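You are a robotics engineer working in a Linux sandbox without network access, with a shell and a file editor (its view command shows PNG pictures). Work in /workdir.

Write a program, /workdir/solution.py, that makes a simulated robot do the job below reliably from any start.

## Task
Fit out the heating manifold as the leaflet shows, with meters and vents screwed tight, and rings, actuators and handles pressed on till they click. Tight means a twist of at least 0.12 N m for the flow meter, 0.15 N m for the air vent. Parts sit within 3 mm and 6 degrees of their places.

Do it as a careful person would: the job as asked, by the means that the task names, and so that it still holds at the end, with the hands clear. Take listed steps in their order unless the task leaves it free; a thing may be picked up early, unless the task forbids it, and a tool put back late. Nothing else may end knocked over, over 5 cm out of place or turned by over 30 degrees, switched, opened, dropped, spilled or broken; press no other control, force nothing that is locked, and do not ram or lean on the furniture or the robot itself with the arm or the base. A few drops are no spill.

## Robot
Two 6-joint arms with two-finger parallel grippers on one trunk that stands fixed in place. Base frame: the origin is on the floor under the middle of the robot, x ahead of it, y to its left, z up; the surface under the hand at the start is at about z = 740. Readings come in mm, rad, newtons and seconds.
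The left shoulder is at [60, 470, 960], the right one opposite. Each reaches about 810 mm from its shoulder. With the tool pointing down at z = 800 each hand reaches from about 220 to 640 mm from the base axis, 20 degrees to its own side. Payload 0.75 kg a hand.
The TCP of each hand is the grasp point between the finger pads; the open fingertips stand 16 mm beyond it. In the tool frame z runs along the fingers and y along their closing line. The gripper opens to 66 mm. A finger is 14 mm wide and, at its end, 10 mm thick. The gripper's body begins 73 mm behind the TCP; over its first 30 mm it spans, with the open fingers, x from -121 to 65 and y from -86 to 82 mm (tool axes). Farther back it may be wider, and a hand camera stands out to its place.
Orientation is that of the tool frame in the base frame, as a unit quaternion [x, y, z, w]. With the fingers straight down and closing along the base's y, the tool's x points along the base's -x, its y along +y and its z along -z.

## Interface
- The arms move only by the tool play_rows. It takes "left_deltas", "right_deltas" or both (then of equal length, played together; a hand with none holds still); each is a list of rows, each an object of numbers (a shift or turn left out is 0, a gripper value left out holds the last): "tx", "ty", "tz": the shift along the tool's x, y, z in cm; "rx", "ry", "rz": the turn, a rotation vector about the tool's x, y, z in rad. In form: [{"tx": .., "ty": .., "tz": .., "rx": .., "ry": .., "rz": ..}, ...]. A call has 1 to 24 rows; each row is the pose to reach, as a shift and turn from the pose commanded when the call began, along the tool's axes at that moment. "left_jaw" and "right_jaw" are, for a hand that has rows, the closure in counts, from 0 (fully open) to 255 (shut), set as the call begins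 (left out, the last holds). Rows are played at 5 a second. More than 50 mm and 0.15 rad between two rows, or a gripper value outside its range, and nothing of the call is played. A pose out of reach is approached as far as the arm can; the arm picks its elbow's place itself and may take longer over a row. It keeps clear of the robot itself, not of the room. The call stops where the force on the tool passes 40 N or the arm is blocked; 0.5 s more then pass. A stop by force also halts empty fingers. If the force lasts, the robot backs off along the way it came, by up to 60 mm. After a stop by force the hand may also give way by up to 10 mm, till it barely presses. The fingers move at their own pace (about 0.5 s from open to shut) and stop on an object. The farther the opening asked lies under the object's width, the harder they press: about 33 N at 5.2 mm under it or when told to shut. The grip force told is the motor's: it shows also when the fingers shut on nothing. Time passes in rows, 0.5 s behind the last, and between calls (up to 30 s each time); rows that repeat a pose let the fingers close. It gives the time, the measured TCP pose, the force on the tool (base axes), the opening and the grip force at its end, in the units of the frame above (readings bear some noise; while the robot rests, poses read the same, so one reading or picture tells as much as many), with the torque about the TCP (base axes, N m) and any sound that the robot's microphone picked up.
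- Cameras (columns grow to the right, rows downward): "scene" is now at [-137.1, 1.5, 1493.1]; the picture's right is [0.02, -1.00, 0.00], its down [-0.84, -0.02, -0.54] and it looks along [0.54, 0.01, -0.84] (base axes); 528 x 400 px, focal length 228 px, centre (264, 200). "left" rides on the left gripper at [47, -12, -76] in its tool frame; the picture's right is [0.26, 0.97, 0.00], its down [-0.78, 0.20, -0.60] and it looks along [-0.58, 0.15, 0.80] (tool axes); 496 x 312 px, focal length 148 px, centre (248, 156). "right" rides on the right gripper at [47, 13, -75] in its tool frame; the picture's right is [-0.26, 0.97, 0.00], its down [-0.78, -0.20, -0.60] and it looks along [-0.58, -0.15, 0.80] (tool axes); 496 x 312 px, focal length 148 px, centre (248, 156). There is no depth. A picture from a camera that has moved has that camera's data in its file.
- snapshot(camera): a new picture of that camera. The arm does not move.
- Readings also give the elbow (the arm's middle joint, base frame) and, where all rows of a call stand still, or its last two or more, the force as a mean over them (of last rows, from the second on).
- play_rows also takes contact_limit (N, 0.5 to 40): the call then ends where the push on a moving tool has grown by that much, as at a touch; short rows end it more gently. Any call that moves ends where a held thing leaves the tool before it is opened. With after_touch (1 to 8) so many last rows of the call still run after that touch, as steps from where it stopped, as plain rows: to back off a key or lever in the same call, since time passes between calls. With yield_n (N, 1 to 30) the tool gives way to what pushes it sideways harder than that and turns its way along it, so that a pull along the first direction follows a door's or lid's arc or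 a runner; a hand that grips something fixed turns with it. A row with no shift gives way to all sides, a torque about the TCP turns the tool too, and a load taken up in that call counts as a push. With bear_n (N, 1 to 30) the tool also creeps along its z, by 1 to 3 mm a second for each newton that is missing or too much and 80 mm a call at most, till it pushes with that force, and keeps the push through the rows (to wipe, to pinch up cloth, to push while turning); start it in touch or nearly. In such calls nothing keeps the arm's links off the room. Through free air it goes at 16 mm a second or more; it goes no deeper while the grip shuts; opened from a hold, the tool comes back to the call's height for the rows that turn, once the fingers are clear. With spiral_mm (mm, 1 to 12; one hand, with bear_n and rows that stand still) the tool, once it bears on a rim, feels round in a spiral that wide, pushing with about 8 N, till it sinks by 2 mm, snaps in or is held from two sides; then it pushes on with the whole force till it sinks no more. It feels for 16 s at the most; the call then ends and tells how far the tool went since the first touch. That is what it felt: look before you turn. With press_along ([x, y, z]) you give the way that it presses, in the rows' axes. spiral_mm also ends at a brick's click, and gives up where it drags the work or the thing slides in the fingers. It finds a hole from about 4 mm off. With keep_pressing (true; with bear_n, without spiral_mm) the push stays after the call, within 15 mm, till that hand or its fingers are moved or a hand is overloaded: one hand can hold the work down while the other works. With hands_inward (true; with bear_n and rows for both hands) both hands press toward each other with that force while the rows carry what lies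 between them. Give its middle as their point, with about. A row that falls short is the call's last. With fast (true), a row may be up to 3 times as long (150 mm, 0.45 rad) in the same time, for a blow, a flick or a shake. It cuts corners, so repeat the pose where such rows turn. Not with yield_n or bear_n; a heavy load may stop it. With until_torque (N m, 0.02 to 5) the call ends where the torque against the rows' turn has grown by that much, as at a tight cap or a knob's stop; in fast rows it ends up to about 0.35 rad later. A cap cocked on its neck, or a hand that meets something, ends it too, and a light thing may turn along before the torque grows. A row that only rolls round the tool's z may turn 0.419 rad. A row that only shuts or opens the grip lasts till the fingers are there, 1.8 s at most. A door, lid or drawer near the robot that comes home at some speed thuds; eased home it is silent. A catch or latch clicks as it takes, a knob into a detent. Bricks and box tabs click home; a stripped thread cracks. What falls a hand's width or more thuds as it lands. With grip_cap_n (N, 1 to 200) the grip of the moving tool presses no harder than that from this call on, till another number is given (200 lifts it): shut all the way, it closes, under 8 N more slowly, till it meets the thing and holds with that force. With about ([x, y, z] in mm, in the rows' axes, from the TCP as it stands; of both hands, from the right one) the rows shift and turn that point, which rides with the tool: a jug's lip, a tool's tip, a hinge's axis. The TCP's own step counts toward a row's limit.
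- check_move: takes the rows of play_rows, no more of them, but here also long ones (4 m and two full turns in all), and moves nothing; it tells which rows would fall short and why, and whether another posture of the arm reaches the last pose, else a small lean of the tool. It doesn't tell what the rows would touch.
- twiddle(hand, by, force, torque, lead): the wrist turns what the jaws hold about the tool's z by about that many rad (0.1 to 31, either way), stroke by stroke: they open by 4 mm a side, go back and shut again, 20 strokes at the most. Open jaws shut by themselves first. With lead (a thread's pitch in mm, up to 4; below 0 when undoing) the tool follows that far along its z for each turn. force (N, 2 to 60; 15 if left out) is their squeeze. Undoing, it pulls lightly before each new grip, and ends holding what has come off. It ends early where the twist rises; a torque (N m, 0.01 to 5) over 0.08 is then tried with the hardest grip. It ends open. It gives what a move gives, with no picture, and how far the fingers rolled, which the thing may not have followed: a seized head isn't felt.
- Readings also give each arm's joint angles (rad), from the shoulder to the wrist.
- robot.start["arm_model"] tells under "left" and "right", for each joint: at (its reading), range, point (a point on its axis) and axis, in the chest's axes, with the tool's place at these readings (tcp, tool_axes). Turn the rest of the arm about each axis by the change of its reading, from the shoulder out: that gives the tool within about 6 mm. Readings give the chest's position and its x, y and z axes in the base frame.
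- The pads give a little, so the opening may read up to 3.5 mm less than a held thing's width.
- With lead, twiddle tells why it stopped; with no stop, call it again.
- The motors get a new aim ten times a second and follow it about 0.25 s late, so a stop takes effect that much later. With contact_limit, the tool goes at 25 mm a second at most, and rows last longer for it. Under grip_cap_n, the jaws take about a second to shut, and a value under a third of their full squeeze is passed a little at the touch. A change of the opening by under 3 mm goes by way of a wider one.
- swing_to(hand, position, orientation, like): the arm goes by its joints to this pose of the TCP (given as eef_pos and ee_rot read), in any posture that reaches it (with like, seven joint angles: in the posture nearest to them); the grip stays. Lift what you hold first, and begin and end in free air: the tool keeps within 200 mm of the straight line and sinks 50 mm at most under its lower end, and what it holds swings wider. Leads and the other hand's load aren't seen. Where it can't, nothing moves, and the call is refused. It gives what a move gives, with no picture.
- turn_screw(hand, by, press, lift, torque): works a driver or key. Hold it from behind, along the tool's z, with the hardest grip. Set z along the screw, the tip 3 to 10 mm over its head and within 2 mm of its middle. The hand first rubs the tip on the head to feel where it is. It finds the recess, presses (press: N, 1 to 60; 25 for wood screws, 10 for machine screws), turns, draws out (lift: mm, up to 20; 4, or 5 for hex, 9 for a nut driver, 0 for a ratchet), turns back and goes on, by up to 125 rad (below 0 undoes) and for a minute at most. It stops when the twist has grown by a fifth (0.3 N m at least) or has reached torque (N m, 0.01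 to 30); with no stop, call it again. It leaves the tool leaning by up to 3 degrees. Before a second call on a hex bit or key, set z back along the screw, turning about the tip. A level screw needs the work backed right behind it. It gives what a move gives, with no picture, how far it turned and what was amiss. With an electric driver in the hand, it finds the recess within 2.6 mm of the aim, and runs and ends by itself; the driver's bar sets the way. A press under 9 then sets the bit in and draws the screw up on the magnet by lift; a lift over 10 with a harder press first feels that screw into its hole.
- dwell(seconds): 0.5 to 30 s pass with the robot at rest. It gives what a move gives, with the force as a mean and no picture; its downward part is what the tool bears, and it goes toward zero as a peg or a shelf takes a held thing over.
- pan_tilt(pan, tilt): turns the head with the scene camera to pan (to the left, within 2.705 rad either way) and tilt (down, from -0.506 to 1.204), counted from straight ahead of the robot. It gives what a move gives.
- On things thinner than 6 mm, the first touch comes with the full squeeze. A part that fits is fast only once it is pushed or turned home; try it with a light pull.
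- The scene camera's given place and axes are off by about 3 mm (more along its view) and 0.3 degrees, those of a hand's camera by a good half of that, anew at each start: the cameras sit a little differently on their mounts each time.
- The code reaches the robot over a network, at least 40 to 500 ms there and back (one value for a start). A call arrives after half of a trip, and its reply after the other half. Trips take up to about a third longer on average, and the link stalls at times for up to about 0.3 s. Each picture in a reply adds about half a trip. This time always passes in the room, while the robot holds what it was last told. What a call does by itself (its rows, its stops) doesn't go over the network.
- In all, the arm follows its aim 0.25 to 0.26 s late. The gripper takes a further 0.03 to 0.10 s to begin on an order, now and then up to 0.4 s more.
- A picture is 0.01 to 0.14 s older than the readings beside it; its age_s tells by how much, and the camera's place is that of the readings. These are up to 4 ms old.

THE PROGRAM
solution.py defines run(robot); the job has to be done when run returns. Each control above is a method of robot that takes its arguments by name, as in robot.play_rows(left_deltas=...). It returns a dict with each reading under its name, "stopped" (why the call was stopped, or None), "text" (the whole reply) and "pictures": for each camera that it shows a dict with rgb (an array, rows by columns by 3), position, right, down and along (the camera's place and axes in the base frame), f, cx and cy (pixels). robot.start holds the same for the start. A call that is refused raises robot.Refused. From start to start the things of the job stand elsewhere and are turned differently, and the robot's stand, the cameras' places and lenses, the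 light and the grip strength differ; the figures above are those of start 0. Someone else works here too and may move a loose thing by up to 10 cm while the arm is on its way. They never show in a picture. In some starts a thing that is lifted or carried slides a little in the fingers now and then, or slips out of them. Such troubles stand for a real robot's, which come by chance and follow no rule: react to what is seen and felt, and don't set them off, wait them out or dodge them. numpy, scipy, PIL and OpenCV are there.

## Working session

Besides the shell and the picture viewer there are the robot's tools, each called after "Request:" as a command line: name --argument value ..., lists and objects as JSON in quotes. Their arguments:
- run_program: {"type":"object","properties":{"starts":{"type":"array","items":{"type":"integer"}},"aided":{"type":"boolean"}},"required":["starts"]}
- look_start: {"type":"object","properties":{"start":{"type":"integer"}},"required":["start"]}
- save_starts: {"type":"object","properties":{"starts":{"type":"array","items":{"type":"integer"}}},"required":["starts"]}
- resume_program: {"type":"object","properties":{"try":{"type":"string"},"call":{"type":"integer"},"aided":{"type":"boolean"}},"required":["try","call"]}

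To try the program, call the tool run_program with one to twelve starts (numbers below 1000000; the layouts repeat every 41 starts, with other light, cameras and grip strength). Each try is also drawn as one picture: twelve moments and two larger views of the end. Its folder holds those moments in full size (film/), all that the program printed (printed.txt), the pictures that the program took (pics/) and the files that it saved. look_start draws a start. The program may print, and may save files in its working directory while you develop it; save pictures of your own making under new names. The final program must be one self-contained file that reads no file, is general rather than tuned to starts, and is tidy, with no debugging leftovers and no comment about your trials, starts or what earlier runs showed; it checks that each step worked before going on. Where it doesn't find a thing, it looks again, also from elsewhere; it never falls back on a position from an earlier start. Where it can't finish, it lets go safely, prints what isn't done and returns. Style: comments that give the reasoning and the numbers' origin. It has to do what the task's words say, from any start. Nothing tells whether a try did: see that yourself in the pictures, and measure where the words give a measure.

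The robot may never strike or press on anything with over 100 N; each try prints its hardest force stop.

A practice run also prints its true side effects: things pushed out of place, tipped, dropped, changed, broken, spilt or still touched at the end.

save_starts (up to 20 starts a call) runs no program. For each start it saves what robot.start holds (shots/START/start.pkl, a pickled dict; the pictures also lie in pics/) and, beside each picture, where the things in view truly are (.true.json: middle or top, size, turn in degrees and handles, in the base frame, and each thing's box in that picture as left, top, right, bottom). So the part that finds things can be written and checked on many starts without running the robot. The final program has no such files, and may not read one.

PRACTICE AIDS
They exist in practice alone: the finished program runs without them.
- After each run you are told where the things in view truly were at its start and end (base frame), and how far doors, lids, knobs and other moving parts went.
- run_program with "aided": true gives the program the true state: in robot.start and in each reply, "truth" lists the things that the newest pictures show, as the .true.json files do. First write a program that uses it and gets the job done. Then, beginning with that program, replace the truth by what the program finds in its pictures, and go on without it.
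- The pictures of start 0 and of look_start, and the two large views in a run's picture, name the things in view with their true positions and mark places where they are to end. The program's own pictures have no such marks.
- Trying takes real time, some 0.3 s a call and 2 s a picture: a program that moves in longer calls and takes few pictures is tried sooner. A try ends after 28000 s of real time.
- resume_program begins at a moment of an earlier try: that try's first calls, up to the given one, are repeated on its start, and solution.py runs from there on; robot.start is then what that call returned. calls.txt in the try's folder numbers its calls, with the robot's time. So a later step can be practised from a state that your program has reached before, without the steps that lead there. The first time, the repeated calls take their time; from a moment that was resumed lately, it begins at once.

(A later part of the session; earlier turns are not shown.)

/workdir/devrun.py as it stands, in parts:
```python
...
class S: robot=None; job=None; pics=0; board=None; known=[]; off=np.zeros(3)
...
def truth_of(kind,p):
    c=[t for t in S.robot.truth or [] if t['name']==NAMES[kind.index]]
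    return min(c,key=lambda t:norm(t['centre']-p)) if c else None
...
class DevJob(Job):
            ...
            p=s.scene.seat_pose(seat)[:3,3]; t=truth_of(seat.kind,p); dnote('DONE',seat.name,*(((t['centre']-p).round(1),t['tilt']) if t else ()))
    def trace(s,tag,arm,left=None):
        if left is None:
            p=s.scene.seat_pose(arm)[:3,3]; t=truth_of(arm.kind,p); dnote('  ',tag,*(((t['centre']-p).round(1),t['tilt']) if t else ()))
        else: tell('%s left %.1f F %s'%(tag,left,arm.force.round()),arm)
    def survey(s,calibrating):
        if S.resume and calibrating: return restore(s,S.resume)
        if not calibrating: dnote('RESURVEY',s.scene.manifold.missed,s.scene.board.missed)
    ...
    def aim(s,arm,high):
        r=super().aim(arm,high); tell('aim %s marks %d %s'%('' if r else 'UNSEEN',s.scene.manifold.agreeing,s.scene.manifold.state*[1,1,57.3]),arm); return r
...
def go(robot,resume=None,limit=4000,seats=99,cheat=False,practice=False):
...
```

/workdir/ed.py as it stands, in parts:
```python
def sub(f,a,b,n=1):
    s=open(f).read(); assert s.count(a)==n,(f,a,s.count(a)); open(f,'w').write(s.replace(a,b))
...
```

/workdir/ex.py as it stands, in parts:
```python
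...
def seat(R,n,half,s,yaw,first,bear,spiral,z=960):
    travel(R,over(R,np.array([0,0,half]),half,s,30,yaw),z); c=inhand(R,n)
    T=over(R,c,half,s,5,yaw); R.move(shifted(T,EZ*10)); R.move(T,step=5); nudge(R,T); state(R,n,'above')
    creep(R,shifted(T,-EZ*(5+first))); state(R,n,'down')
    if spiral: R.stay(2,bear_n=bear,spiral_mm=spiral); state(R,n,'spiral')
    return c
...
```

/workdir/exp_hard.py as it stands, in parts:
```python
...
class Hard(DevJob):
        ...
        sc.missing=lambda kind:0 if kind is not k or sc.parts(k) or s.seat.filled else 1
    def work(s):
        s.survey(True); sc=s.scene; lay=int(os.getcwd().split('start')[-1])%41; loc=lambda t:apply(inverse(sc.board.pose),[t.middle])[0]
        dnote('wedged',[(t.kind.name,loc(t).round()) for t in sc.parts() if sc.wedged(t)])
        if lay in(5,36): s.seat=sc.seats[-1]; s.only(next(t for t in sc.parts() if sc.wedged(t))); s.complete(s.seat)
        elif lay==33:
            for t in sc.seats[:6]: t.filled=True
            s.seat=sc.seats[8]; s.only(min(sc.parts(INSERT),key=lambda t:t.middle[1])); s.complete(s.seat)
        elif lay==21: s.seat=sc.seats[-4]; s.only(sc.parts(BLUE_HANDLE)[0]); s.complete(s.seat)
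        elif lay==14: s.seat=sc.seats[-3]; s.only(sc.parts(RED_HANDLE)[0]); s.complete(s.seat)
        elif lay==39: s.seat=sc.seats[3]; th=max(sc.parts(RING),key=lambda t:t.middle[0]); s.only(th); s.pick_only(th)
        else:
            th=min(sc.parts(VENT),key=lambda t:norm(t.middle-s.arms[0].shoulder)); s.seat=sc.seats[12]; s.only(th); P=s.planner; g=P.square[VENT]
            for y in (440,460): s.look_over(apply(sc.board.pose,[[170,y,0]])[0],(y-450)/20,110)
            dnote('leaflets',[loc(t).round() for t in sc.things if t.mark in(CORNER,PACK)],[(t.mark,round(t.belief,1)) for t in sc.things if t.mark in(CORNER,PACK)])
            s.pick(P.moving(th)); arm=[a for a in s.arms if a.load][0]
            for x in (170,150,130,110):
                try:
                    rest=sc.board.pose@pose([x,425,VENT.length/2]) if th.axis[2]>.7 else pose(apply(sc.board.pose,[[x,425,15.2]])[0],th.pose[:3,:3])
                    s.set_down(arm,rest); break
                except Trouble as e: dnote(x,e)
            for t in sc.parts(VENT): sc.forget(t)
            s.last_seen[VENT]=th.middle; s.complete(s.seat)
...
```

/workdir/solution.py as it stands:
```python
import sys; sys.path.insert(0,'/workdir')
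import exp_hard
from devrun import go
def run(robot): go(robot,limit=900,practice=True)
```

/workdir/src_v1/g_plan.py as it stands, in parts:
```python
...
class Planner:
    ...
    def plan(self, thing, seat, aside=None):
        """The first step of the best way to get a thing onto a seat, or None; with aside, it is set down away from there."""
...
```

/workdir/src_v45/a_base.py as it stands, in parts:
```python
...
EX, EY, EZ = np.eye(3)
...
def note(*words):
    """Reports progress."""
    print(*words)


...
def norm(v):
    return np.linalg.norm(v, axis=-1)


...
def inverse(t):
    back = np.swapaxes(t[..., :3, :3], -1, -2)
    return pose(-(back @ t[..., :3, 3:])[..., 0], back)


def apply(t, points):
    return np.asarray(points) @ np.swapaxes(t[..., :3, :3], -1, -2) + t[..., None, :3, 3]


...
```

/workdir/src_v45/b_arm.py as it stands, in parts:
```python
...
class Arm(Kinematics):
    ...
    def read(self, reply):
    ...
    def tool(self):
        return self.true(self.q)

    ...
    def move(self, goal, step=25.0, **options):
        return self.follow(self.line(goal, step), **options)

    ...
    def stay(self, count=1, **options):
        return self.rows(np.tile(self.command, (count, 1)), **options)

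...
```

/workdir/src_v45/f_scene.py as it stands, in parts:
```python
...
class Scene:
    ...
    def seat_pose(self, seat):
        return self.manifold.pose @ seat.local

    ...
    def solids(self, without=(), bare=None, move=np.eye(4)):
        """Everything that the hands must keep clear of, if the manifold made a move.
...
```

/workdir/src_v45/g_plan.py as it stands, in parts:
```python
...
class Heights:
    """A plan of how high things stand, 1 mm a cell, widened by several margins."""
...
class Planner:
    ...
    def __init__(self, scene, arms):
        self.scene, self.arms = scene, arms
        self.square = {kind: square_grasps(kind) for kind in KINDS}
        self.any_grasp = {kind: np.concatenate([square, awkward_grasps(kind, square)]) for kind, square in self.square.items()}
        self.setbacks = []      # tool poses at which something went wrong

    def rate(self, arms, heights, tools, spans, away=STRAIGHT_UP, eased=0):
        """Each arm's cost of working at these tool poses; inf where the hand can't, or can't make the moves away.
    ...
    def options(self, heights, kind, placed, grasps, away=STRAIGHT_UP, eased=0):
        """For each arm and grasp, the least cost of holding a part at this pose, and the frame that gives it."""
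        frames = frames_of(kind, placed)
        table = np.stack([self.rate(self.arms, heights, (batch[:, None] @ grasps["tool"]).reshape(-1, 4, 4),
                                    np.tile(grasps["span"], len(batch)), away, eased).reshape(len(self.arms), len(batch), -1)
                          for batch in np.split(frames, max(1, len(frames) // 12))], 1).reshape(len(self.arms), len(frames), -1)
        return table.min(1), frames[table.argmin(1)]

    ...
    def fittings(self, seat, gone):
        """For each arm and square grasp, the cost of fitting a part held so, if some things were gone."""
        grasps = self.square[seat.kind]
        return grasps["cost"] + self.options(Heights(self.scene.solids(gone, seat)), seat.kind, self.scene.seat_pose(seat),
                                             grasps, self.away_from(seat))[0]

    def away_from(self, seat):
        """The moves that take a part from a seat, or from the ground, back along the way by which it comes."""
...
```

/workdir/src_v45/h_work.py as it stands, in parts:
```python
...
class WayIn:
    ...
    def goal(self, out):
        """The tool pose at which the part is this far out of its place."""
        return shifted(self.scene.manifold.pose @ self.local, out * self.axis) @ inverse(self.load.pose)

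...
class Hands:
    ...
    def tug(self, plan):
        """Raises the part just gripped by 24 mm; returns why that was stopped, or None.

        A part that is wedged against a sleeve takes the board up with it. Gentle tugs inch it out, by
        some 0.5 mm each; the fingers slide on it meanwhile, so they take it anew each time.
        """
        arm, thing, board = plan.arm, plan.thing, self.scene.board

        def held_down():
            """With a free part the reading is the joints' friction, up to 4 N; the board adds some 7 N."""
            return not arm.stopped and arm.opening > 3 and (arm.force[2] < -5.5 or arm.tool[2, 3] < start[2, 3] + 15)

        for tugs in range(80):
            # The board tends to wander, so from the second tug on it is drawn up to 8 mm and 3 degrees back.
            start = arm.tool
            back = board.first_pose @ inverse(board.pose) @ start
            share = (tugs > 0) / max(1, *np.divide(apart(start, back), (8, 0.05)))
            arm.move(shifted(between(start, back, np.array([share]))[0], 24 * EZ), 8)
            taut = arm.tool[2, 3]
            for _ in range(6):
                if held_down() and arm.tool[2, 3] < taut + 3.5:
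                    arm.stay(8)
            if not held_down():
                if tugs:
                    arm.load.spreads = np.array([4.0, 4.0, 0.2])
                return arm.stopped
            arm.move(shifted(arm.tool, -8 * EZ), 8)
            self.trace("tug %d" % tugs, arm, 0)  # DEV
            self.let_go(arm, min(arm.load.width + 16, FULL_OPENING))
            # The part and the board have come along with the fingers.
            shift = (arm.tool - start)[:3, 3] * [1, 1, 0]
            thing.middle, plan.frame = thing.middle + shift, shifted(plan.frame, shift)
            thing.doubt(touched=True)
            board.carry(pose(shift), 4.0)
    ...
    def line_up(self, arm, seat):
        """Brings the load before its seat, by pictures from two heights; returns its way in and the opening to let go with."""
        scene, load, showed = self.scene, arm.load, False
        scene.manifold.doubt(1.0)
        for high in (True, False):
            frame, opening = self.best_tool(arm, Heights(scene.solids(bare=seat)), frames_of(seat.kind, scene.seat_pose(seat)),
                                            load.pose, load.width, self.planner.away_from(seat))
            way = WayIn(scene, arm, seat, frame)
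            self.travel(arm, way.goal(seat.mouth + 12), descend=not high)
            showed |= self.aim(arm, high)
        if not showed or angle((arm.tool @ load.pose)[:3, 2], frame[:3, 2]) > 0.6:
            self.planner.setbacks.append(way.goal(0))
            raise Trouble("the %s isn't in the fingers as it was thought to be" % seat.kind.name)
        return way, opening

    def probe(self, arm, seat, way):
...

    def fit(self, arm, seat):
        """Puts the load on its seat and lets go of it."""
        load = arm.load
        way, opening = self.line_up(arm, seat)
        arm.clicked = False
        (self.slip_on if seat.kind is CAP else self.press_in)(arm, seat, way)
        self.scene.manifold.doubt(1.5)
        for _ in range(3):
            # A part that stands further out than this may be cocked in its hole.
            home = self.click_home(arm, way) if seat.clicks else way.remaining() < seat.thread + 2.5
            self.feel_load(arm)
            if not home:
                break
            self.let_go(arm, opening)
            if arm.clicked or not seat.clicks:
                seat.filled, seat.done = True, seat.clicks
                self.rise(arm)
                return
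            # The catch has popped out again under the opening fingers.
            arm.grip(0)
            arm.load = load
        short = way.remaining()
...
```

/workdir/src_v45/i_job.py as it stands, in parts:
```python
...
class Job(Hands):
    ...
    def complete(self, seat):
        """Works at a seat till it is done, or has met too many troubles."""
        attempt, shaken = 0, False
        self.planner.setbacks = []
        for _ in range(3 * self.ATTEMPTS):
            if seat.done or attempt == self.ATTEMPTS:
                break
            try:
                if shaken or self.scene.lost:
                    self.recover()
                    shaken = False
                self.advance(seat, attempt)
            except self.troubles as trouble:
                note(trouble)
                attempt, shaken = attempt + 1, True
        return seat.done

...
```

```bash
cd /workdir; ls -d runs/043* runs/044*; for r in runs/043_start{333,405,446,328,374}; do [ -f $r/log.txt ] && { echo $r; grep -a -E "tug|slipped|goes for|DONE|wedged" $r/log.txt | cut -c1-150 | head -32; }; done 2>/dev/null | head -80
```

```text
runs/043_start369
runs/043_start374
runs/043_start383
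runs/043_start390
runs/043_start402
runs/043_start405
runs/043_start443
runs/043_start446
runs/044_start390
runs/044_start402
runs/043_start405
[74 p32 t143 c20] wedged [('inlet cap', array([ 15., 137.,  24.]))]
[74 p32 t143 c20] inlet cap on the blue bar at -187: the left arm goes for the inlet cap at [470. 228. 764.]
[87 p34 t185 c20] the inlet cap slipped out
[92 p35 t191 c21] inlet cap on the blue bar at -187: the left arm goes for the inlet cap at [465. 229. 764.]
[103 p37 t218 c21] the inlet cap slipped out
[108 p38 t224 c22] inlet cap on the blue bar at -187: the left arm goes for the inlet cap at [470. 232. 764.]
[121 p40 t249 c22] the inlet cap slipped out
[126 p41 t255 c23] inlet cap on the blue bar at -187: the left arm goes for the inlet cap at [471. 230. 764.]
[139 p43 t280 c23] the inlet cap slipped out
[144 p44 t286 c24] inlet cap on the blue bar at -187: the left arm goes for the inlet cap at [476. 229. 764.]
[154 p46 t307 c24] the inlet cap slipped out
[159 p47 t313 c25] inlet cap on the blue bar at -187: the left arm goes for the inlet cap at [496. 226. 764.]
[175 p49 t348 c25]    tug 0 left 0.0 F [ 2.  0. -5.] w 38.0 slid [0. 0.] 0.0 true-est [-3.1  3.4 -0.1] tilt 2 1
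[192 p50 t380 c25]    tug 1 left 0.0 F [ 1. -1. -4.] w 37.7 slid [0. 0.] 0.0 true-est [-3.   3.4  0.3] tilt 3 2
[207 p51 t409 c25]    tug 2 left 0.0 F [ 0. -0.  2.] w 37.6 slid [0. 0.] 0.0 true-est [-3.9  3.4  0.7] tilt 2 1
[230 p52 t448 c26]    tug 3 left 0.0 F [ 1. -1. -4.] w 38.1 slid [0. 0.] 0.0 true-est [-3.6  3.6  0.6] tilt 2 1
[245 p53 t477 c26]    tug 4 left 0.0 F [ 2. -1. -4.] w 37.9 slid [0. 0.] 0.0 true-est [-3.9  3.5  1.3] tilt 1 2
[262 p54 t508 c26]    tug 5 left 0.0 F [ 2. -1. -4.] w 37.9 slid [0. 0.] 0.0 true-est [-4.6  2.8  1.6] tilt 1 1
[275 p55 t533 c26]    tug 6 left 0.0 F [ 2. -0. -4.] w 37.9 slid [0. 0.] 0.0 true-est [-3.7  3.3  2.2] tilt 2 1
[290 p56 t560 c26]    tug 7 left 0.0 F [ 2. -1. -3.] w 37.9 slid [0. 0.] 0.0 true-est [-3.8  2.6  2.6] tilt 1 1
[303 p57 t584 c27]    tug 8 left 0.0 F [ 2. -2. -4.] w 37.7 slid [0. 0.] 0.0 true-est [-4.5  3.7  2.1] tilt 6 3
[320 p58 t614 c27]    tug 9 left 0.0 F [ 3. -2. -3.] w 38.3 slid [0. 0.] 0.0 true-est [-3.9  3.   0.3] tilt 3 1
[337 p59 t646 c27]    tug 10 left 0.0 F [ 1. -1. -4.] w 38.0 slid [0. 0.] 0.0 true-est [-2.5  3.2 -1. ] tilt 3 1
[352 p60 t673 c27]    tug 11 left 0.0 F [ 1. -0. -4.] w 38.4 slid [0. 0.] 0.0 true-est [-2.8  3.7 -1.8] tilt 3 2
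[366 p61 t701 c27]    tug 12 left 0.0 F [ 1. -0. -5.] w 37.9 slid [0. 0.] 0.0 true-est [-2.6  3.2 -1.7] tilt 2 1
[383 p62 t732 c28]    tug 13 left 0.0 F [ 1. -1. -4.] w 37.9 slid [0. 0.] 0.0 true-est [-2.3  3.2 -1. ] tilt 2 2
[397 p63 t758 c28]    tug 14 left 0.0 F [ 2. -1. -4.] w 37.7 slid [0. 0.] 0.0 true-est [-2.5  3.8  0. ] tilt 2 2
[413 p64 t788 c28]    tug 15 left 0.0 F [ 2. -0. -3.] w 38.1 slid [0. 0.] 0.0 true-est [-2.6  2.9 -0.6] tilt 3 1
[429 p65 t818 c28]    tug 16 left 0.0 F [ 1.  0. -4.] w 37.9 slid [0. 0.] 0.0 true-est [-2.4  3.5 -0.8] tilt 3 1
[445 p66 t846 c28]    tug 17 left 0.0 F [ 2. -1. -4.] w 38.1 slid [0. 0.] 0.0 true-est [-1.5  3.2 -0.9] tilt 3 1
[458 p67 t871 c29]    tug 18 left 0.0 F [ 1. -0. -4.] w 37.8 slid [0. 0.] 0.0 true-est [-2.2  3.2 -1.3] tilt 3 1
[472 p68 t896 c29]    tug 19 left 0.0 F [ 1.  1. -4.] w 37.8 slid [0. 0.] 0.0 true-est [-1.9  3.4 -1.3] tilt 3 1
runs/043_start446
[74 p32 t133 c19] wedged [('inlet cap', array([ 15., 136.,  24.]))]
[74 p32 t133 c19] inlet cap on the blue bar at -187: the left arm goes for the inlet cap at [470. 228. 764.]
[86 p34 t172 c20] the inlet cap slipped out
[91 p35 t177 c21] inlet cap on the blue bar at -187: the left arm goes for the inlet cap at [455. 229. 764.]
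[102 p37 t197 c21] the inlet cap slipped out
[107 p38 t203 c22] inlet cap on the blue bar at -187: the left arm goes for the inlet cap at [465. 224. 767.]
[112 p40 t213 c23] inlet cap on the blue bar at -187: the left arm goes for the thermometer at [476. 175. 771.]
[129 p43 t244 c25] inlet cap on the blue bar at -187: the left arm goes for the inlet cap at [463. 224. 764.]
[146 p45 t278 c25]    tug 0 left 0.0 F [ 1.  2. -3.] w 37.6 slid [0. 0.] 0.0 true-est [-3.4  4.4 -0.2] tilt 1 1
[164 p46 t309 c25]    tug 1 left 0.0 F [ 1. -1. -3.] w 37.8 slid [0. 0.] 0.0 true-est [-3.2  3.3  0.4] tilt 2 1
[179 p47 t335 c25]    tug 2 left 0.0 F [ 1. -0. -3.] w 37.7 slid [0. 0.] 0.0 true-est [-4.3  3.9  0.6] tilt 2 1
[194 p48 t362 c26]    tug 3 left 0.0 F [ 1.  0. -3.] w 37.5 slid [0. 0.] 0.0 true-est [-3.8  4.   1.1] tilt 2 1
[208 p49 t387 c26]    tug 4 left 0.0 F [ 2.  0. -3.] w 37.4 slid [0. 0.] 0.0 true-est [-3.9  3.6  2.1] tilt 2 1
[224 p50 t415 c26]    tug 5 left 0.0 F [ 0.  0. -2.] w 37.7 slid [0. 0.] 0.0 true-est [-3.6  3.5  3. ] tilt 2 1
[240 p51 t443 c26]    tug 6 left 0.0 F [ 2.  0. -3.] w 38.0 slid [0. 0.] 0.0 true-est [-4.9  3.5  3.1] tilt 2 1
[254 p52 t468 c26]    tug 7 left 0.0 F [ 1.  1. -3.] w 37.5 slid [0. 0.] 0.0 true-est [-4.4  3.6  3.4] tilt 2 2
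[270 p53 t496 c27]    tug 8 left 0.0 F [ 1. -0. -4.] w 37.8 slid [0. 0.] 0.0 true-est [-4.8  4.   3.6] tilt 2 1
[285 p54 t522 c27]    tug 9 left 0.0 F [ 2. -2. -4.] w 37.4 slid [0. 0.] 0.0 true-est [-3.8  4.2  3.2] tilt 6 4
[303 p55 t551 c27]    tug 10 left 0.0 F [ 2. -1. -4.] w 37.6 slid [0. 0.] 0.0 true-est [-4.8  4.5  4.4] tilt 8 5
[318 p56 t577 c27]    tug 11 left 0.0 F [ 1. -1. -4.] w 37.5 slid [0. 0.] 0.0 true-est [-4.6  3.8  4.8] tilt 10 7
[330 p57 t598 c27]    tug 12 left 0.0 F [ 1. -1. -4.] w 37.5 slid [0. 0.] 0.0 true-est [-4.3  3.9  5.5] tilt 11 9
[346 p58 t625 c28]    tug 13 left 0.0 F [ 3. -1. -4.] w 37.6 slid [0. 0.] 0.0 true-est [-3.3  3.6  2.7] tilt 13 11
[363 p59 t653 c28]    tug 14 left 0.0 F [ 2.  0. -3.] w 37.2 slid [0. 0.] 0.0 true-est [-2.6  3.9  1.1] tilt 15 12
[375 p60 t674 c28]    tug 15 left 0.0 F [ 2. -1. -3.] w 38.1 slid [0. 0.] 0.0 true-est [-3.6  3.5  1.2] tilt 23 13
[389 p61 t700 c28]    tug 16 left 0.0 F [ 2. -0. -4.] w 37.5 slid [0. 0.] 0.0 true-est [-3.4  3.6  0.9] tilt 24 22
[404 p62 t727 c29]    tug 17 left 0.0 F [ 1.  0. -4.] w 37.9 slid [0. 0.] 0.0 true-est [-2.9  3.7  0.1] tilt 24 23
[417 p63 t751 c29]    tug 18 left 0.0 F [ 1. -1. -4.] w 37.4 slid [0. 0.] 0.0 true-est [-2.3  4.  -0.5] tilt 24 24
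[432 p64 t778 c29]    tug 19 left 0.0 F [ 1. -1.  2.] w 37.4 slid [0. 0.] 0.0 true-est [-2.9  3.9 -0.6] tilt 26 25
[438 p66 t785 c30] inlet cap on the blue bar at -187: the left arm goes for the inlet cap at [461. 226. 771.]
[465 p71 t840 c30] DONE inlet cap on the blue bar at -187 [-2.   3.8 -1. ] 90
runs/043_start374
[75 p32 t161 c20] wedged [('inlet cap', array([-43.,  37.,  24.]))]
[75 p32 t161 c20] inlet cap on the blue bar at -187: the left arm goes for the inlet cap at [406. 133. 764.]
[97 p34 t230 c21]    tug 0 left 0.0 F [ 0. -2.  2.] w 37.7 slid [0. 0.] 0.0 true-est [ 1.6  2.  -8.4] tilt 1 1
[109 p35 t255 c21]    tug 1 left 0.0 F [ 0. -1. -5.] w 37.7 slid [0. 0.] 0.0 true-est [ 2.2  0.4 -5.3] tilt 1 7
[122 p36 t281 c21]    tug 2 left 0.0 F [ 1. -3. -1.] w 37.7 slid [0. 0.] 0.0 true-est [ 2.6  0.6 -3.6] tilt 1 1
[135 p37 t306 c22]    tug 3 left 0.0 F [ 1. -3.  0.] w 37.6 slid [0. 0.] 0.0 true-est [ 3.7 -1.6 -0. ] tilt 1 2
[147 p38 t330 c22]    tug 4 left 0.0 F [-1. -2.  1.] w 37.3 slid [0. 0.] 0.0 true-est [ 3.3 -0.3 -0.2] tilt 1 2
[159 p39 t353 c22]    tug 5 left 0.0 F [ 3. -3. -1.] w 37.4 slid [0. 0.] 0.0 true-est [ 3.5 -1.3  1.3] tilt 0 2
[172 p40 t379 c22]    tug 6 left 0.0 F [ 1. -2. -3.] w 37.4 slid [0. 0.] 0.0 true-est [ 3.3 -0.7  1.2] tilt 0 2
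[186 p41 t405 c22]    tug 7 left 0.0 F [ 1. -2.  1.] w 37.7 slid [0. 0.] 0.0 true-est [ 3.3 -0.7  2.2] tilt 0 2
[198 p42 t428 c23]    tug 8 left 0.0 F [-0.  2.  7.] w 37.3 slid [0. 0.] 0.0 true-est [ 3.3 -1.6  2.9] tilt 0 2
[214 p43 t459 c23]    tug 9 left 0.0 F [-0. -2.  0.] w 37.6 slid [0. 0.] 0.0 true-est [ 2.6 -1.4 -2.4] tilt 0 2
[226 p44 t483 c23]    tug 10 left 0.0 F [ 1. -2. -2.] w 37.3 slid [0. 0.] 0.0 true-est [ 3.2 -0.3 -4.9] tilt 0 2
[238 p45 t506 c23]    tug 11 left 0.0 F [-1. -0.  5.] w 37.6 slid [0. 0.] 0.0 true-est [ 3.3  0.6 -3.4] tilt 0 2
[252 p46 t534 c24]    tug 12 left 0.0 F [-1.  0.  4.] w 37.4 slid [0. 0.] 0.0 true-est [ 2.3  0.6 -3.4] tilt 4 2
```

```bash
cd /workdir; cat ed.py; cat > e46.py <<'E'
from ed import *
# the far arm fits badly; an arm that has stuck gives way to the other
sub(G,'''        self.setbacks = []      # tool poses at which something went wrong
''','''        self.setbacks = []      # tool poses at which something went wrong
        self.stuck = []         # the arm of each attempt at the present seat that stuck short
''')
sub(G,'''        grasps = self.square[seat.kind]
        return grasps["cost"] + self.options(Heights(self.scene.solids(gone, seat)), seat.kind, self.scene.seat_pose(seat),
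                                             grasps, self.away_from(seat))[0]
''','''        grasps, placed = self.square[seat.kind], self.scene.seat_pose(seat)
        # Beyond some 620 mm from its shoulder an arm is too soft to find a hole well; a detour is then safer.
        clumsy = [[max(norm((placed[:3, 3] - arm.shoulder)[:2]) - 620, 0) / 30 + 0.7 * self.stuck.count(arm)] for arm in self.arms]
        return grasps["cost"] + clumsy + self.options(Heights(self.scene.solids(gone, seat)), seat.kind, placed,
                                                      grasps, self.away_from(seat))[0]
''')
sub(I,'''        self.planner.setbacks = []
''','''        self.planner.setbacks, self.planner.stuck = [], []
''')
sub(H,'''        self.planner.setbacks.append(way.goal(0))
        arm.move(way.goal(seat.mouth + 10), 6)
''','''        self.planner.setbacks.append(way.goal(0))
        self.planner.stuck.append(arm)
        arm.move(way.goal(seat.mouth + 10), 6)
''')
# look before letting go
sub(H,'''    def fit(self, arm, seat):
''','''    def came_along(self, arm, seat):
        """Whether a picture bears out that the load has gone in with the hand.

        On a rim it may swivel or slide in the fingers instead, or slip down beside the hole, and would then fall when let go.
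        """
        load = arm.load
        load.spreads, load.odds = np.maximum(load.spreads, [2.5, 2.5, 0.12]), max(load.odds, 6.0)
        self.aim(arm, False)
        foot = seat.kind.length / 2 * EZ
        x, y, out = apply(inverse(self.scene.seat_pose(seat)) @ arm.tool @ load.pose, [-foot])[0] + foot
        note("   came along %s: %.1f %.1f" % (seat.kind.name, np.hypot(x, y), out - seat.thread))  # DEV
        return np.hypot(x, y) < 9 and out < seat.thread + 7

    def fit(self, arm, seat):
''')
sub(H,'''            if not home:
                break
''','''            if not home or not (seat.clicks or self.came_along(arm, seat)):
                break
''')
# tug trace
sub(H,'''            taut = arm.tool[2, 3]
            for _ in range(6):
                if held_down() and arm.tool[2, 3] < taut + 3.5:
                    arm.stay(8)
            if not held_down():
''','''            taut = arm.tool[2, 3]
            if wedged: self.trace("lift %s from %.1f" % (arm.stopped, start[2, 3]), arm, arm.tool[2, 3] - start[2, 3])  # DEV
            for _ in range(6):
                if held_down() and arm.tool[2, 3] < taut + 3.5:
                    arm.stay(8)
                    if wedged: self.trace("stay %s" % arm.stopped, arm, arm.tool[2, 3] - start[2, 3])  # DEV
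            if not held_down() and not (wedged and arm.opening < 3):
''')
sub(H,'''        arm, thing, board = plan.arm, plan.thing, self.scene.board
''','''        arm, thing, board = plan.arm, plan.thing, self.scene.board
        wedged = self.scene.wedged(thing)
''')
E
python e46.py; cat > solution_exp.py <<'E'
import sys; sys.path.insert(0,'/workdir')
import exp_hard
from devrun import go
def run(robot): go(robot,limit=330,practice=True)
E
cp solution.py solution_v45.py; cp solution_exp.py solution.py; python - <<'E'
import re
s=open('/workdir/exp_hard.py').read()
if 'def trace' not in s:
    s=s.replace("    def work(s):","""    def trace(s,tag,arm,left=None):
        if left is not None and arm.load:
            t=truth_of(arm.load.kind,arm.tool[:3,3]); tag+=' capz %s tool %s ax %s y %s'%(t and t['centre'],arm.tool[:3,3].round(1),arm.tool[:3,2].round(2),arm.tool[:2,1].round(2))
        super().trace(tag,arm,left)
        if S.robot.n>S.limit: raise SystemExit
    def work(s):""",1)
    open('/workdir/exp_hard.py','w').write(s)
E
python -c "
import sys; sys.path.insert(0,'/workdir'); import exp_hard; print('ok')"
```

```text
def sub(f,a,b,n=1):
    s=open(f).read(); assert s.count(a)==n,(f,a,s.count(a)); open(f,'w').write(s.replace(a,b))
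def between(f,a,b,new):
    s=open(f).read(); assert s.count(a)==1,(f,a,s.count(a)); i=s.index(a); j=s.index(b,i); open(f,'w').write(s[:i]+new+s[j:])
A,B,C,D,E,F,G,H,I=('/workdir/src/%s.py'%n for n in('a_base','b_arm','c_calib','d_kit','e_net','f_scene','g_plan','h_work','i_job'))
ok
```

Request:
run_program --starts '[1030,405]' --aided true

```text
start 1030: the program ran to its end; ended at 573 s after 333 calls; force stops 0; side effects: hm meter0 on the floor; picture: runs/046_start1030/film.png
truly, at the start (base frame, mm): valve insert middle [358.0, 329.0, 755.0], turned 173.0 degrees; valve insert middle [540.0, 217.0, 769.0], turned -26.0 degrees; valve insert middle [362.0, 35.0, 769.0], turned -50.0 degrees; dial thermometer middle [526.0, 54.0, 771.0], turned -78.0 degrees; inlet cap middle [408.0, 133.0, 765.0], turned -168.0 degrees; dial thermometer middle [419.0, 227.0, 771.0], turned 43.0 degrees; inlet cap middle [295.0, -99.0, 750.0], turned 155.0 degrees; flow meter middle [303.0, 253.0, 776.0], turned -99.0 degrees; lock ring middle [464.0, 308.0, 746.0], turned 76.0 degrees; valve actuator middle [553.0, 149.0, 780.0], turned -114.0 degrees; flow meter middle [651.0, 235.0, 776.0], turned 14.0 degrees; lock ring middle [293.0, 85.0, 746.0], turned 174.0 degrees; valve actuator middle [634.0, 134.0, 766.0], turned -141.0 degrees; flow meter middle [359.0, 195.0, 790.0], turned -142.0 degrees; lock ring middle [308.0, 319.0, 746.0], turned -56.0 degrees; valve actuator middle [611.0, 292.0, 766.0], turned 82.0 degrees
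truly, at the end (base frame, mm): valve insert middle [358.0, 329.0, 755.0], turned 173.0 degrees; valve insert middle [532.0, 209.0, 769.0], turned -21.0 degrees; valve insert middle [369.0, 15.0, 769.0], turned -47.0 degrees; dial thermometer middle [541.0, 56.0, 767.0], turned -109.0 degrees; inlet cap middle [412.0, 114.0, 764.0], turned -171.0 degrees; dial thermometer middle [415.0, 187.0, 778.0], turned -37.0 degrees; inlet cap middle [295.0, -99.0, 750.0], turned 155.0 degrees; lock ring middle [464.0, 308.0, 746.0], turned 76.0 degrees; valve actuator middle [546.0, 145.0, 780.0], turned -109.0 degrees; flow meter middle [651.0, 235.0, 776.0], turned 14.0 degrees; lock ring middle [278.0, 86.0, 746.0], turned 180.0 degrees; valve actuator middle [634.0, 134.0, 766.0], turned -141.0 degrees; flow meter middle [253.0, 216.0, 750.0], turned -85.0 degrees; lock ring middle [308.0, 319.0, 746.0], turned -56.0 degrees; valve actuator middle [611.0, 292.0, 766.0], turned 82.0 degrees; air vent middle [546.0, 318.0, 773.0], turned 169.0 degrees
truly, parts that move: brown site box right inner wall turns from 90 (shut) to 0 (open) degrees: 0 at the start, 0 to 0 on the way, 0 at the end; brown site box right wall top turns from 90 (shut) to 0 (open) degrees: 0 at the start, 0 to 0 on the way, 0 at the end; brown site box right outer wall turns from 90 (shut) to 0 (open) degrees: 0 at the start, 0 to 0 on the way, 0 at the end; brown site box right front ear turns from 90 (shut) to 0 (open) degrees: -0 at the start, -0 to -0 on the way, -0 at the end; brown site box right back ear turns from 90 (shut) to 0 (open) degrees: 0 at the start, 0 to 0 on the way, 0 at the end; brown site box front wall turns from 90 (shut) to 0 (open) degrees: 0 at the start, 0 to 0 on the way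, 0 at the end; brown site box right lid wing turns from 90 (shut) to 0 (open) degrees: 0 at the start, 0 to 0 on the way, 0 at the end; brown site box back wall turns from 90 (shut) to 0 (open) degrees: -0 at the start, -0 to -0 on the way, -0 at the end

start 405: the program ran to its end; ended at 626 s after 331 calls; force stops 2, the hardest at 40 N; side effects: hm insert1 on the floor; hm cap1 is still touched; picture: runs/046_start405/film.png
truly, at the start (base frame, mm): valve insert middle [464.0, 13.0, 769.0], turned 76.0 degrees; valve insert middle [371.0, 211.0, 769.0], turned 175.0 degrees; valve insert middle [306.0, 243.0, 755.0], turned -1.0 degrees; dial thermometer middle [396.0, 132.0, 771.0], turned -157.0 degrees; inlet cap middle [382.0, 22.0, 764.0], turned 136.0 degrees; dial thermometer middle [486.0, 173.0, 771.0], turned -178.0 degrees; inlet cap middle [467.0, 232.0, 765.0], turned -4.0 degrees; flow meter middle [305.0, 306.0, 776.0], turned 26.0 degrees; lock ring middle [466.0, 94.0, 760.0], turned -106.0 degrees; valve actuator middle [568.0, 219.0, 780.0], turned -78.0 degrees; flow meter middle [611.0, 267.0, 776.0], turned 177.0 degrees; lock ring middle [527.0, 281.0, 746.0], turned 135.0 degrees; valve actuator middle [648.0, 157.0, 766.0], turned 76.0 degrees; flow meter middle [561.0, -7.0, 790.0], turned -99.0 degrees; lock ring middle [357.0, -70.0, 760.0], turned 64.0 degrees; valve actuator middle [457.0, -61.0, 780.0], turned 96.0 degrees
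truly, at the end (base frame, mm): valve insert middle [458.0, 17.0, 774.0], turned 75.0 degrees; valve insert middle [301.0, 248.0, 755.0], turned 3.0 degrees; dial thermometer middle [382.0, 145.0, 778.0], turned -179.0 degrees; inlet cap middle [380.0, 22.0, 769.0], turned 134.0 degrees; dial thermometer middle [460.0, 136.0, 782.0], turned 92.0 degrees; inlet cap middle [466.0, 232.0, 792.0], turned -7.0 degrees; flow meter middle [305.0, 306.0, 776.0], turned 26.0 degrees; lock ring middle [447.0, 99.0, 770.0], turned -97.0 degrees; valve actuator middle [525.0, 256.0, 798.0], turned -62.0 degrees; valve actuator middle [648.0, 157.0, 766.0], turned 76.0 degrees; flow meter middle [552.0, -9.0, 793.0], turned -103.0 degrees; lock ring middle [354.0, -58.0, 761.0], turned 56.0 degrees; valve actuator middle [448.0, -48.0, 781.0], turned 84.0 degrees; air vent middle [293.0, 53.0, 773.0], turned -1.0 degrees; red wing handle middle [418.0, 294.0, 750.0], turned -135.0 degrees; air vent middle [299.0, 136.0, 773.0], turned -8.0 degrees
truly, parts that move: brown site box right inner wall turns from 90 (shut) to 0 (open) degrees: 0 at the start, 0 to 0 on the way, 0 at the end; brown site box right wall top turns from 90 (shut) to 0 (open) degrees: 0 at the start, 0 to 0 on the way, 0 at the end; brown site box right outer wall turns from 90 (shut) to 0 (open) degrees: 0 at the start, 0 to 0 on the way, 0 at the end; brown site box right back ear turns from 90 (shut) to 0 (open) degrees: 0 at the start, 0 to 0 on the way, 0 at the end; brown site box front wall turns from 90 (shut) to 0 (open) degrees: 0 at the start, 0 to 0 on the way, 0 at the end; brown site box right lid wing turns from 90 (shut) to 0 (open) degrees: 0 at the start, 0 to 0 on the way, 0 at the end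; brown site box back wall turns from 90 (shut) to 0 (open) degrees: -0 at the start, -0 to -0 on the way, -0 at the end
```

```bash
cd /workdir; cp solution_v45.py solution.py; grep -a -E "END" runs/046_start*/log.txt; grep -a -E "tug|lift|stay|slipped|goes for|DONE|wedged" runs/046_start1030/log.txt | sed -E 's/slid \[.*tilt/tilt/; s/ p[0-9]+ t/ t/; s/ c[0-9]+\]/]/' | cut -c1-190 | head -60
```

```text
runs/046_start1030/log.txt:[333 p87 t573 c29] END real 850 s; not done: ['flow meter on the red bar at 50', 'flow meter on the red bar at 0']
runs/046_start405/log.txt:[331 p52 t626 c22] END real 1212 s; not done: ['flow meter on the red bar at 50', 'flow meter on the red bar at 0']
[74 t128] wedged [('inlet cap', array([-44.,  37.,  24.]))]
[74 t128] inlet cap on the blue bar at -187: the left arm goes for the inlet cap at [406. 133. 764.]
[89 t174]    lift None from 771.2 capz [403.0, 138.0, 771.0] tool [399.6 140.2 780.5] ax [ 0.02 -0.1  -0.99] y [-0.94 -0.35] left 9.3 F [  3.  -2. -13.] w 38.2 tilt 2 2
[90 t176]    stay None capz [402.0, 139.0, 767.0] tool [400.1 139.  783.2] ax [ 0.03 -0.1  -0.99] y [-0.94 -0.35] left 12.0 F [ 1. -1. -9.] w 38.1 tilt 1 2
[91 t178]    stay None capz [401.0, 140.0, 766.0] tool [400.3 136.4 787.8] ax [ 0.03 -0.11 -0.99] y [-0.94 -0.35] left 16.6 F [-1.  0. -3.] w 37.6 tilt 1 1
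[92 t180] the inlet cap slipped out
[97 t184] inlet cap on the blue bar at -187: the left arm goes for the inlet cap at [394. 149. 764.]
[109 t208] the inlet cap slipped out
[114 t212] inlet cap on the blue bar at -187: the right arm goes for the inlet cap at [389. 154. 768.]
[137 t252] the inlet cap slipped out
[212 t386] inlet cap on the blue bar at -187: the left arm goes for the inlet cap at [388. 149. 765.]
[236 t428]    lift None from 771.2 capz [385.0, 149.0, 775.0] tool [380.3 152.7 783.2] ax [-0.03  0.02 -1.  ] y [-0.87 -0.5 ] left 12.1 F [  0.  -1. -12.] w 38.0 tilt 2 2
[237 t430]    stay None capz [385.0, 147.0, 766.0] tool [380.3 152.2 784.8] ax [-0.03  0.02 -1.  ] y [-0.87 -0.5 ] left 13.6 F [  1.   0. -10.] w 37.9 tilt 0 2
[238 t432]    stay None capz [385.0, 147.0, 766.0] tool [381.3 150.5 789.5] ax [-0.02  0.02 -1.  ] y [-0.87 -0.5 ] left 18.3 F [-1.  0. -5.] w 37.0 tilt 0 1
[239 t433] the inlet cap slipped out
[244 t439] inlet cap on the blue bar at -187: the left arm goes for the inlet cap at [382. 147. 764.]
[257 t461]    lift None from 771.2 capz [383.0, 149.0, 775.0] tool [378.8 151.9 784.1] ax [-0.02  0.02 -1.  ] y [0.87 0.5 ] left 12.9 F [  2.  -0. -12.] w 38.1 tilt 2 2
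[258 t463]    stay None capz [384.0, 147.0, 766.0] tool [378.9 151.8 785.5] ax [-0.02  0.02 -1.  ] y [0.87 0.5 ] left 14.3 F [  0.  -0. -10.] w 37.6 tilt 0 2
[259 t465]    stay stopped in row 8 (left hand): the held thing left the tool; the commanded pose is now the measured one capz [384.0, 147.0, 765.0] tool [383.9 148.2 796.5] ax [ 0.  0. -1.]
[261 t467]    tug 0 capz [384.0, 147.0, 765.0] tool [383.4 148.1 791.6] ax [ 0. -0. -1.] y [0.87 0.5 ] left 0.0 F [ 0. -0.  6.] w 0.0 tilt 0 1
[271 t481]    lift None from 772.9 capz [387.0, 147.0, 771.0] tool [383.1 150.1 783.8] ax [-0.03  0.03 -1.  ] y [0.87 0.49] left 10.9 F [  0.   1. -10.] w 37.9 tilt 2 2
[272 t483]    stay None capz [389.0, 145.0, 767.0] tool [384.1 150.  785.2] ax [-0.02  0.03 -1.  ] y [0.87 0.49] left 12.3 F [-2.  0. -9.] w 37.8 tilt 1 2
[273 t486]    stay stopped in row 8 (left hand): the held thing left the tool; the commanded pose is now the measured one capz [390.0, 144.0, 764.0] tool [389.1 144.7 797.3] ax [-0.  0. -1.]
[275 t488]    tug 1 capz [390.0, 144.0, 764.0] tool [388.5 144.8 790.6] ax [-0.    0.01 -1.  ] y [0.87 0.49] left 0.0 F [-1.  2. 11.] w 0.0 tilt 0 0
[285 t501]    lift None from 772.6 capz [392.0, 144.0, 767.0] tool [387.7 148.6 782.8] ax [ 0.02 -0.05 -1.  ] y [0.92 0.39] left 10.2 F [  0.   1. -12.] w 38.1 tilt 1 3
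[286 t503]    stay None capz [394.0, 140.0, 764.0] tool [388.6 148.5 785.6] ax [ 0.02 -0.06 -1.  ] y [0.92 0.39] left 13.0 F [-3.  4. -5.] w 37.7 tilt 0 3
[287 t506]    stay stopped in row 8 (left hand): the held thing left the tool; the commanded pose is now the measured one capz [404.0, 126.0, 764.0] tool [396.5 145.6 795.8] ax [ 0.05 -0.08 
[289 t508]    tug 2 capz [404.0, 126.0, 764.0] tool [397.2 145.1 790.4] ax [ 0.05 -0.08 -1.  ] y [0.92 0.4 ] left 0.0 F [1. 1. 4.] w 0.1 tilt 0 5
[295 t516] inlet cap on the blue bar at -187: the left arm goes for the inlet cap at [402. 126. 764.]
[311 t542]    lift None from 771.4 capz [400.0, 129.0, 773.0] tool [396.9 131.  783. ] ax [-0.02  0.02 -1.  ] y [-0.86 -0.51] left 11.5 F [  2.  -2. -11.] w 37.8 tilt 2 2
[312 t544]    stay None capz [402.0, 127.0, 769.0] tool [397.1 130.5 784.1] ax [-0.02  0.01 -1.  ] y [-0.86 -0.51] left 12.7 F [  1.  -1. -12.] w 37.7 tilt 2 1
[313 t546]    stay None capz [403.0, 124.0, 764.0] tool [397.4 130.  786.7] ax [-0.01  0.01 -1.  ] y [-0.86 -0.5 ] left 15.2 F [-0. -0. -6.] w 37.8 tilt 0 1
[314 t547]    tug 0 capz [403.0, 124.0, 764.0] tool [398.  128.8 784.4] ax [-0.01  0.   -1.  ] y [-0.87 -0.5 ] left 0.0 F [1. 1. 9.] w 37.9 tilt 0 0
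[323 t560]    lift None from 771.2 capz [404.0, 131.0, 771.0] tool [399.6 136.6 782.5] ax [-0.02  0.02 -1.  ] y [-0.96 -0.29] left 11.3 F [  1.  -2. -10.] w 38.4 tilt 2 2
[324 t562]    stay None capz [408.0, 122.0, 765.0] tool [401.  137.9 785.9] ax [-0.02  0.02 -1.  ] y [-0.96 -0.29] left 14.7 F [ 0.  0. -7.] w 32.8 tilt 0 2
[325 t563]    stay stopped in row 4 (left hand): the held thing left the tool; the commanded pose is now the measured one capz [412.0, 114.0, 765.0] tool [404.8 137.6 794. ] ax [-0.01  0.01 
[327 t565]    tug 1 capz [412.0, 115.0, 764.0] tool [405.8 136.4 790.6] ax [-0.  0. -1.] y [-0.96 -0.3 ] left 0.0 F [0. 1. 5.] w 0.0 tilt 0 0
```

```bash
cd /workdir; grep -a -E "tug|lift|stay|slipped|goes for|DONE|wedged|met|isn't" runs/046_start405/log.txt | sed -E 's/slid \[.*tilt/tilt/; s/ p[0-9]+ t/ t/; s/ c[0-9]+\]/]/; s/ax \[[^]]*\] y \[[^]]*\]//; s/stopped in row.*measured one/OFF/' | cut -c1-150 | head -64
```

```text
[74 t143] wedged [('inlet cap', array([ 15., 136.,  24.]))]
[74 t143] inlet cap on the blue bar at -187: the left arm goes for the inlet cap at [470. 228. 764.]
[87 t183]    lift OFF from 771.4 capz [459.0, 234.0, 765.0] tool [467.6 228.3 798.2]  left 26.8 F [ 0.  0. -0.] w 0.1 tilt 0 0
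[89 t185]    tug 0 capz [459.0, 234.0, 764.0] tool [467.4 228.9 791.6]  left 0.0 F [-1.  0. -1.] w 0.1 tilt 0 1
[104 t207]    lift OFF from 771.7 capz [482.0, 231.0, 766.0] tool [457.  229.7 772.3]  left 0.6 F [-0. -1. -0.] w 0.1 tilt 3 1
[106 t209]    tug 1 capz [483.0, 231.0, 765.0] tool [457.6 228.9 770.9]  left 0.0 F [-5.  2. 13.] w 0.1 tilt 2 1
[109 t214] the inlet cap isn't where it was
[112 t218] inlet cap on the blue bar at -187: the left arm goes for the inlet cap at [487. 228. 764.]
[126 t245]    lift None from 773.0 capz [479.0, 234.0, 776.0] tool [483.6 230.  783.2]  left 10.2 F [  2.  -2. -10.] w 37.6 tilt 2 1
[127 t247]    stay None capz [480.0, 234.0, 777.0] tool [483.8 229.8 784.8]  left 11.7 F [  2.  -2. -10.] w 37.6 tilt 2 1
[128 t250]    stay None capz [480.0, 234.0, 778.0] tool [483.7 229.8 785.3]  left 12.2 F [  2.  -2. -11.] w 37.6 tilt 2 1
[129 t252]    stay None capz [480.0, 233.0, 779.0] tool [483.8 229.9 786.1]  left 13.1 F [  1.  -1. -10.] w 37.6 tilt 2 1
[130 t254]    stay None capz [480.0, 233.0, 779.0] tool [484.  229.5 786.6]  left 13.6 F [  1.  -1. -10.] w 37.6 tilt 2 1
[131 t257]    stay None capz [480.0, 233.0, 780.0] tool [484.2 229.5 787.1]  left 14.0 F [ -0.  -1. -10.] w 37.6 tilt 2 1
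[132 t258]    tug 0 capz [479.0, 235.0, 768.0] tool [483.6 231.6 775.5]  left 0.0 F [ 2. -1. -4.] w 37.4 tilt 1 1
[142 t274]    lift None from 773.6 capz [467.0, 238.0, 777.0] tool [470.7 234.5 784.7]  left 11.1 F [  4.  -0. -10.] w 37.4 tilt 2 2
[143 t276]    stay None capz [467.0, 238.0, 778.0] tool [470.7 234.5 785.2]  left 11.6 F [  4.  -2. -11.] w 37.4 tilt 2 2
[144 t278]    stay None capz [467.0, 238.0, 778.0] tool [470.6 234.3 785.7]  left 12.1 F [  4.  -0. -10.] w 37.7 tilt 2 2
[145 t281]    stay None capz [467.0, 238.0, 779.0] tool [470.6 234.4 786.1]  left 12.5 F [  3.  -2. -11.] w 37.7 tilt 2 2
[146 t283]    stay None capz [467.0, 238.0, 779.0] tool [470.6 234.3 786.6]  left 13.0 F [  3.  -1. -10.] w 37.7 tilt 2 2
[147 t286]    stay None capz [467.0, 238.0, 779.0] tool [470.4 234.4 786.9]  left 13.3 F [  3.  -0. -11.] w 37.7 tilt 2 2
[148 t288]    stay None capz [467.0, 238.0, 780.0] tool [470.5 234.3 787.3]  left 13.7 F [  3.  -1. -10.] w 37.7 tilt 2 2
[149 t289]    tug 1 capz [466.0, 239.0, 769.0] tool [469.5 235.7 777. ]  left 0.0 F [ 2. -1. -4.] w 37.3 tilt 2 2
[157 t303]    lift None from 773.0 capz [463.0, 239.0, 779.0] tool [464.3 235.  784.9]  left 11.9 F [  1.   1. -11.] w 38.1 tilt 3 2
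[158 t305]    stay None capz [463.0, 238.0, 780.0] tool [464.3 234.8 785.9]  left 12.9 F [ 1.  2. -9.] w 38.1 tilt 3 2
[159 t307]    stay None capz [463.0, 238.0, 780.0] tool [464.4 234.6 786.6]  left 13.6 F [  1.   1. -10.] w 38.1 tilt 2 2
[160 t310]    stay None capz [463.0, 238.0, 781.0] tool [464.7 234.6 787.3]  left 14.4 F [  1.   1. -10.] w 38.1 tilt 2 2
[161 t312]    stay None capz [463.0, 238.0, 782.0] tool [464.9 234.3 787.9]  left 14.9 F [ 1.  1. -9.] w 38.1 tilt 2 1
[162 t314]    stay None capz [464.0, 238.0, 782.0] tool [465.1 234.2 788.4]  left 15.5 F [ 0.  2. -9.] w 38.1 tilt 2 1
[163 t316]    tug 2 capz [462.0, 239.0, 770.0] tool [463.6 235.9 777.4]  left 0.0 F [ 2. -1. -5.] w 37.7 tilt 1 2
[173 t331]    lift None from 773.6 capz [462.0, 239.0, 779.0] tool [464.7 235.7 785.2]  left 11.7 F [ -0.   0. -11.] w 37.4 tilt 3 2
[174 t333]    stay None capz [462.0, 239.0, 780.0] tool [465.1 235.7 786.3]  left 12.7 F [  0.   0. -10.] w 37.4 tilt 3 2
[175 t336]    stay None capz [463.0, 239.0, 781.0] tool [465.5 235.3 786.9]  left 13.4 F [  0.   1. -10.] w 37.4 tilt 3 2
[176 t338]    stay None capz [463.0, 239.0, 782.0] tool [466.  235.5 787.9]  left 14.4 F [  0.   1. -10.] w 37.4 tilt 3 2
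[177 t340]    stay None capz [463.0, 239.0, 782.0] tool [466.1 235.1 788.5]  left 14.9 F [-1.  1. -9.] w 37.4 tilt 2 2
[178 t343]    stay None capz [464.0, 238.0, 783.0] tool [466.5 234.8 789.2]  left 15.6 F [ 0.  1. -9.] w 37.4 tilt 2 2
[179 t344]    tug 3 capz [463.0, 240.0, 773.0] tool [466.4 236.1 780. ]  left 0.0 F [ 2. -0. -4.] w 37.4 tilt 2 2
[186 t356]    lift None from 773.1 capz [463.0, 239.0, 779.0] tool [465.6 235.7 784.3]  left 11.2 F [  1.   0. -10.] w 38.0 tilt 3 2
[187 t358]    stay None capz [463.0, 239.0, 780.0] tool [465.9 235.3 785.3]  left 12.2 F [  0.  -0. -10.] w 38.0 tilt 2 2
[188 t361]    stay None capz [463.0, 239.0, 781.0] tool [466.2 235.1 786.4]  left 13.3 F [-1.  1. -9.] w 38.0 tilt 2 2
[189 t363]    stay None capz [463.0, 238.0, 782.0] tool [466.6 234.9 787.1]  left 14.1 F [-0.  1. -9.] w 38.0 tilt 2 2
[190 t366]    stay None capz [464.0, 238.0, 783.0] tool [467.  234.6 787.8]  left 14.7 F [ 0.  1. -8.] w 38.0 tilt 2 2
[191 t367]    tug 4 capz [464.0, 239.0, 771.0] tool [466.8 236.  777.1]  left 0.0 F [ 2.  0. -5.] w 38.0 tilt 2 2
[199 t380]    lift None from 773.9 capz [463.0, 238.0, 780.0] tool [466.3 235.  785.6]  left 11.7 F [  1.   0. -10.] w 37.6 tilt 3 2
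[200 t382]    stay None capz [463.0, 238.0, 781.0] tool [466.4 234.7 786.6]  left 12.7 F [ -0.   1. -10.] w 37.6 tilt 3 2
[201 t384]    stay None capz [464.0, 238.0, 782.0] tool [466.8 234.8 787.6]  left 13.7 F [ -0.   1. -10.] w 37.6 tilt 3 2
[202 t387]    stay None capz [464.0, 238.0, 783.0] tool [467.  234.4 788.1]  left 14.3 F [  1.   2. -10.] w 37.6 tilt 3 2
[203 t389]    stay None capz [464.0, 238.0, 784.0] tool [467.3 234.2 788.9]  left 15.1 F [ 0.  2. -9.] w 37.6 tilt 3 2
[204 t392]    stay None capz [465.0, 238.0, 784.0] tool [467.5 234.  789.5]  left 15.6 F [  0.   2. -10.] w 37.6 tilt 3 2
[205 t393]    tug 5 capz [465.0, 239.0, 773.0] tool [467.6 235.6 778.8]  left 0.0 F [ 2.  0. -3.] w 37.6 tilt 2 2
[213 t406]    lift None from 773.3 capz [465.0, 237.0, 783.0] tool [468.8 233.2 788.1]  left 14.7 F [ 0.  1. -8.] w 37.9 tilt 4 6
[214 t408]    stay None capz [466.0, 237.0, 784.0] tool [469.1 232.9 789. ]  left 15.6 F [ 0.  2. -7.] w 37.9 tilt 4 5
[215 t410]    stay None capz [466.0, 236.0, 785.0] tool [469.4 232.6 789.9]  left 16.5 F [ 1.  2. -8.] w 37.8 tilt 4 5
[216 t413]    stay None capz [467.0, 236.0, 786.0] tool [469.9 232.3 790.5]  left 17.1 F [ 0.  1. -7.] w 37.8 tilt 4 5
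[217 t415]    stay None capz [467.0, 236.0, 786.0] tool [470.1 232.2 790.9]  left 17.6 F [ 1.  1. -7.] w 37.8 tilt 4 5
[218 t417]    stay None capz [467.0, 236.0, 787.0] tool [470.3 231.9 791.4]  left 18.0 F [ 1.  1. -7.] w 37.8 tilt 4 5
[219 t420]    stay None capz [467.0, 236.0, 787.0] tool [470.5 231.9 791.9]  left 18.6 F [ 1.  0. -7.] w 37.8 tilt 4 5
[220 t421]    tug 6 capz [466.0, 237.0, 776.0] tool [469.8 233.6 781.2]  left 0.0 F [ 0.  0. -4.] w 37.9 tilt 3 6
[228 t434]    lift None from 775.1 capz [464.0, 237.0, 782.0] tool [465.9 233.6 786.9]  left 11.8 F [ 1.  0. -9.] w 38.1 tilt 4 6
[229 t436]    stay None capz [464.0, 237.0, 783.0] tool [466.2 233.6 788.2]  left 13.1 F [ 0.  1. -8.] w 38.1 tilt 4 6
[230 t439]    stay None capz [464.0, 237.0, 784.0] tool [466.3 233.3 788.8]  left 13.7 F [ 0.  1. -9.] w 38.1 tilt 4 6
[231 t441]    stay None capz [464.0, 237.0, 784.0] tool [466.7 233.3 789.7]  left 14.6 F [ 0.  2. -8.] w 38.1 tilt 3 6
[232 t443]    stay None capz [464.0, 237.0, 785.0] tool [466.9 232.9 790.2]  left 15.1 F [-1.  2. -9.] w 38.1 tilt 3 5
[233 t446]    stay None capz [465.0, 236.0, 786.0] tool [467.1 232.8 790.8]  left 15.7 F [-1.  1. -8.] w 38.1 tilt 3 5
```

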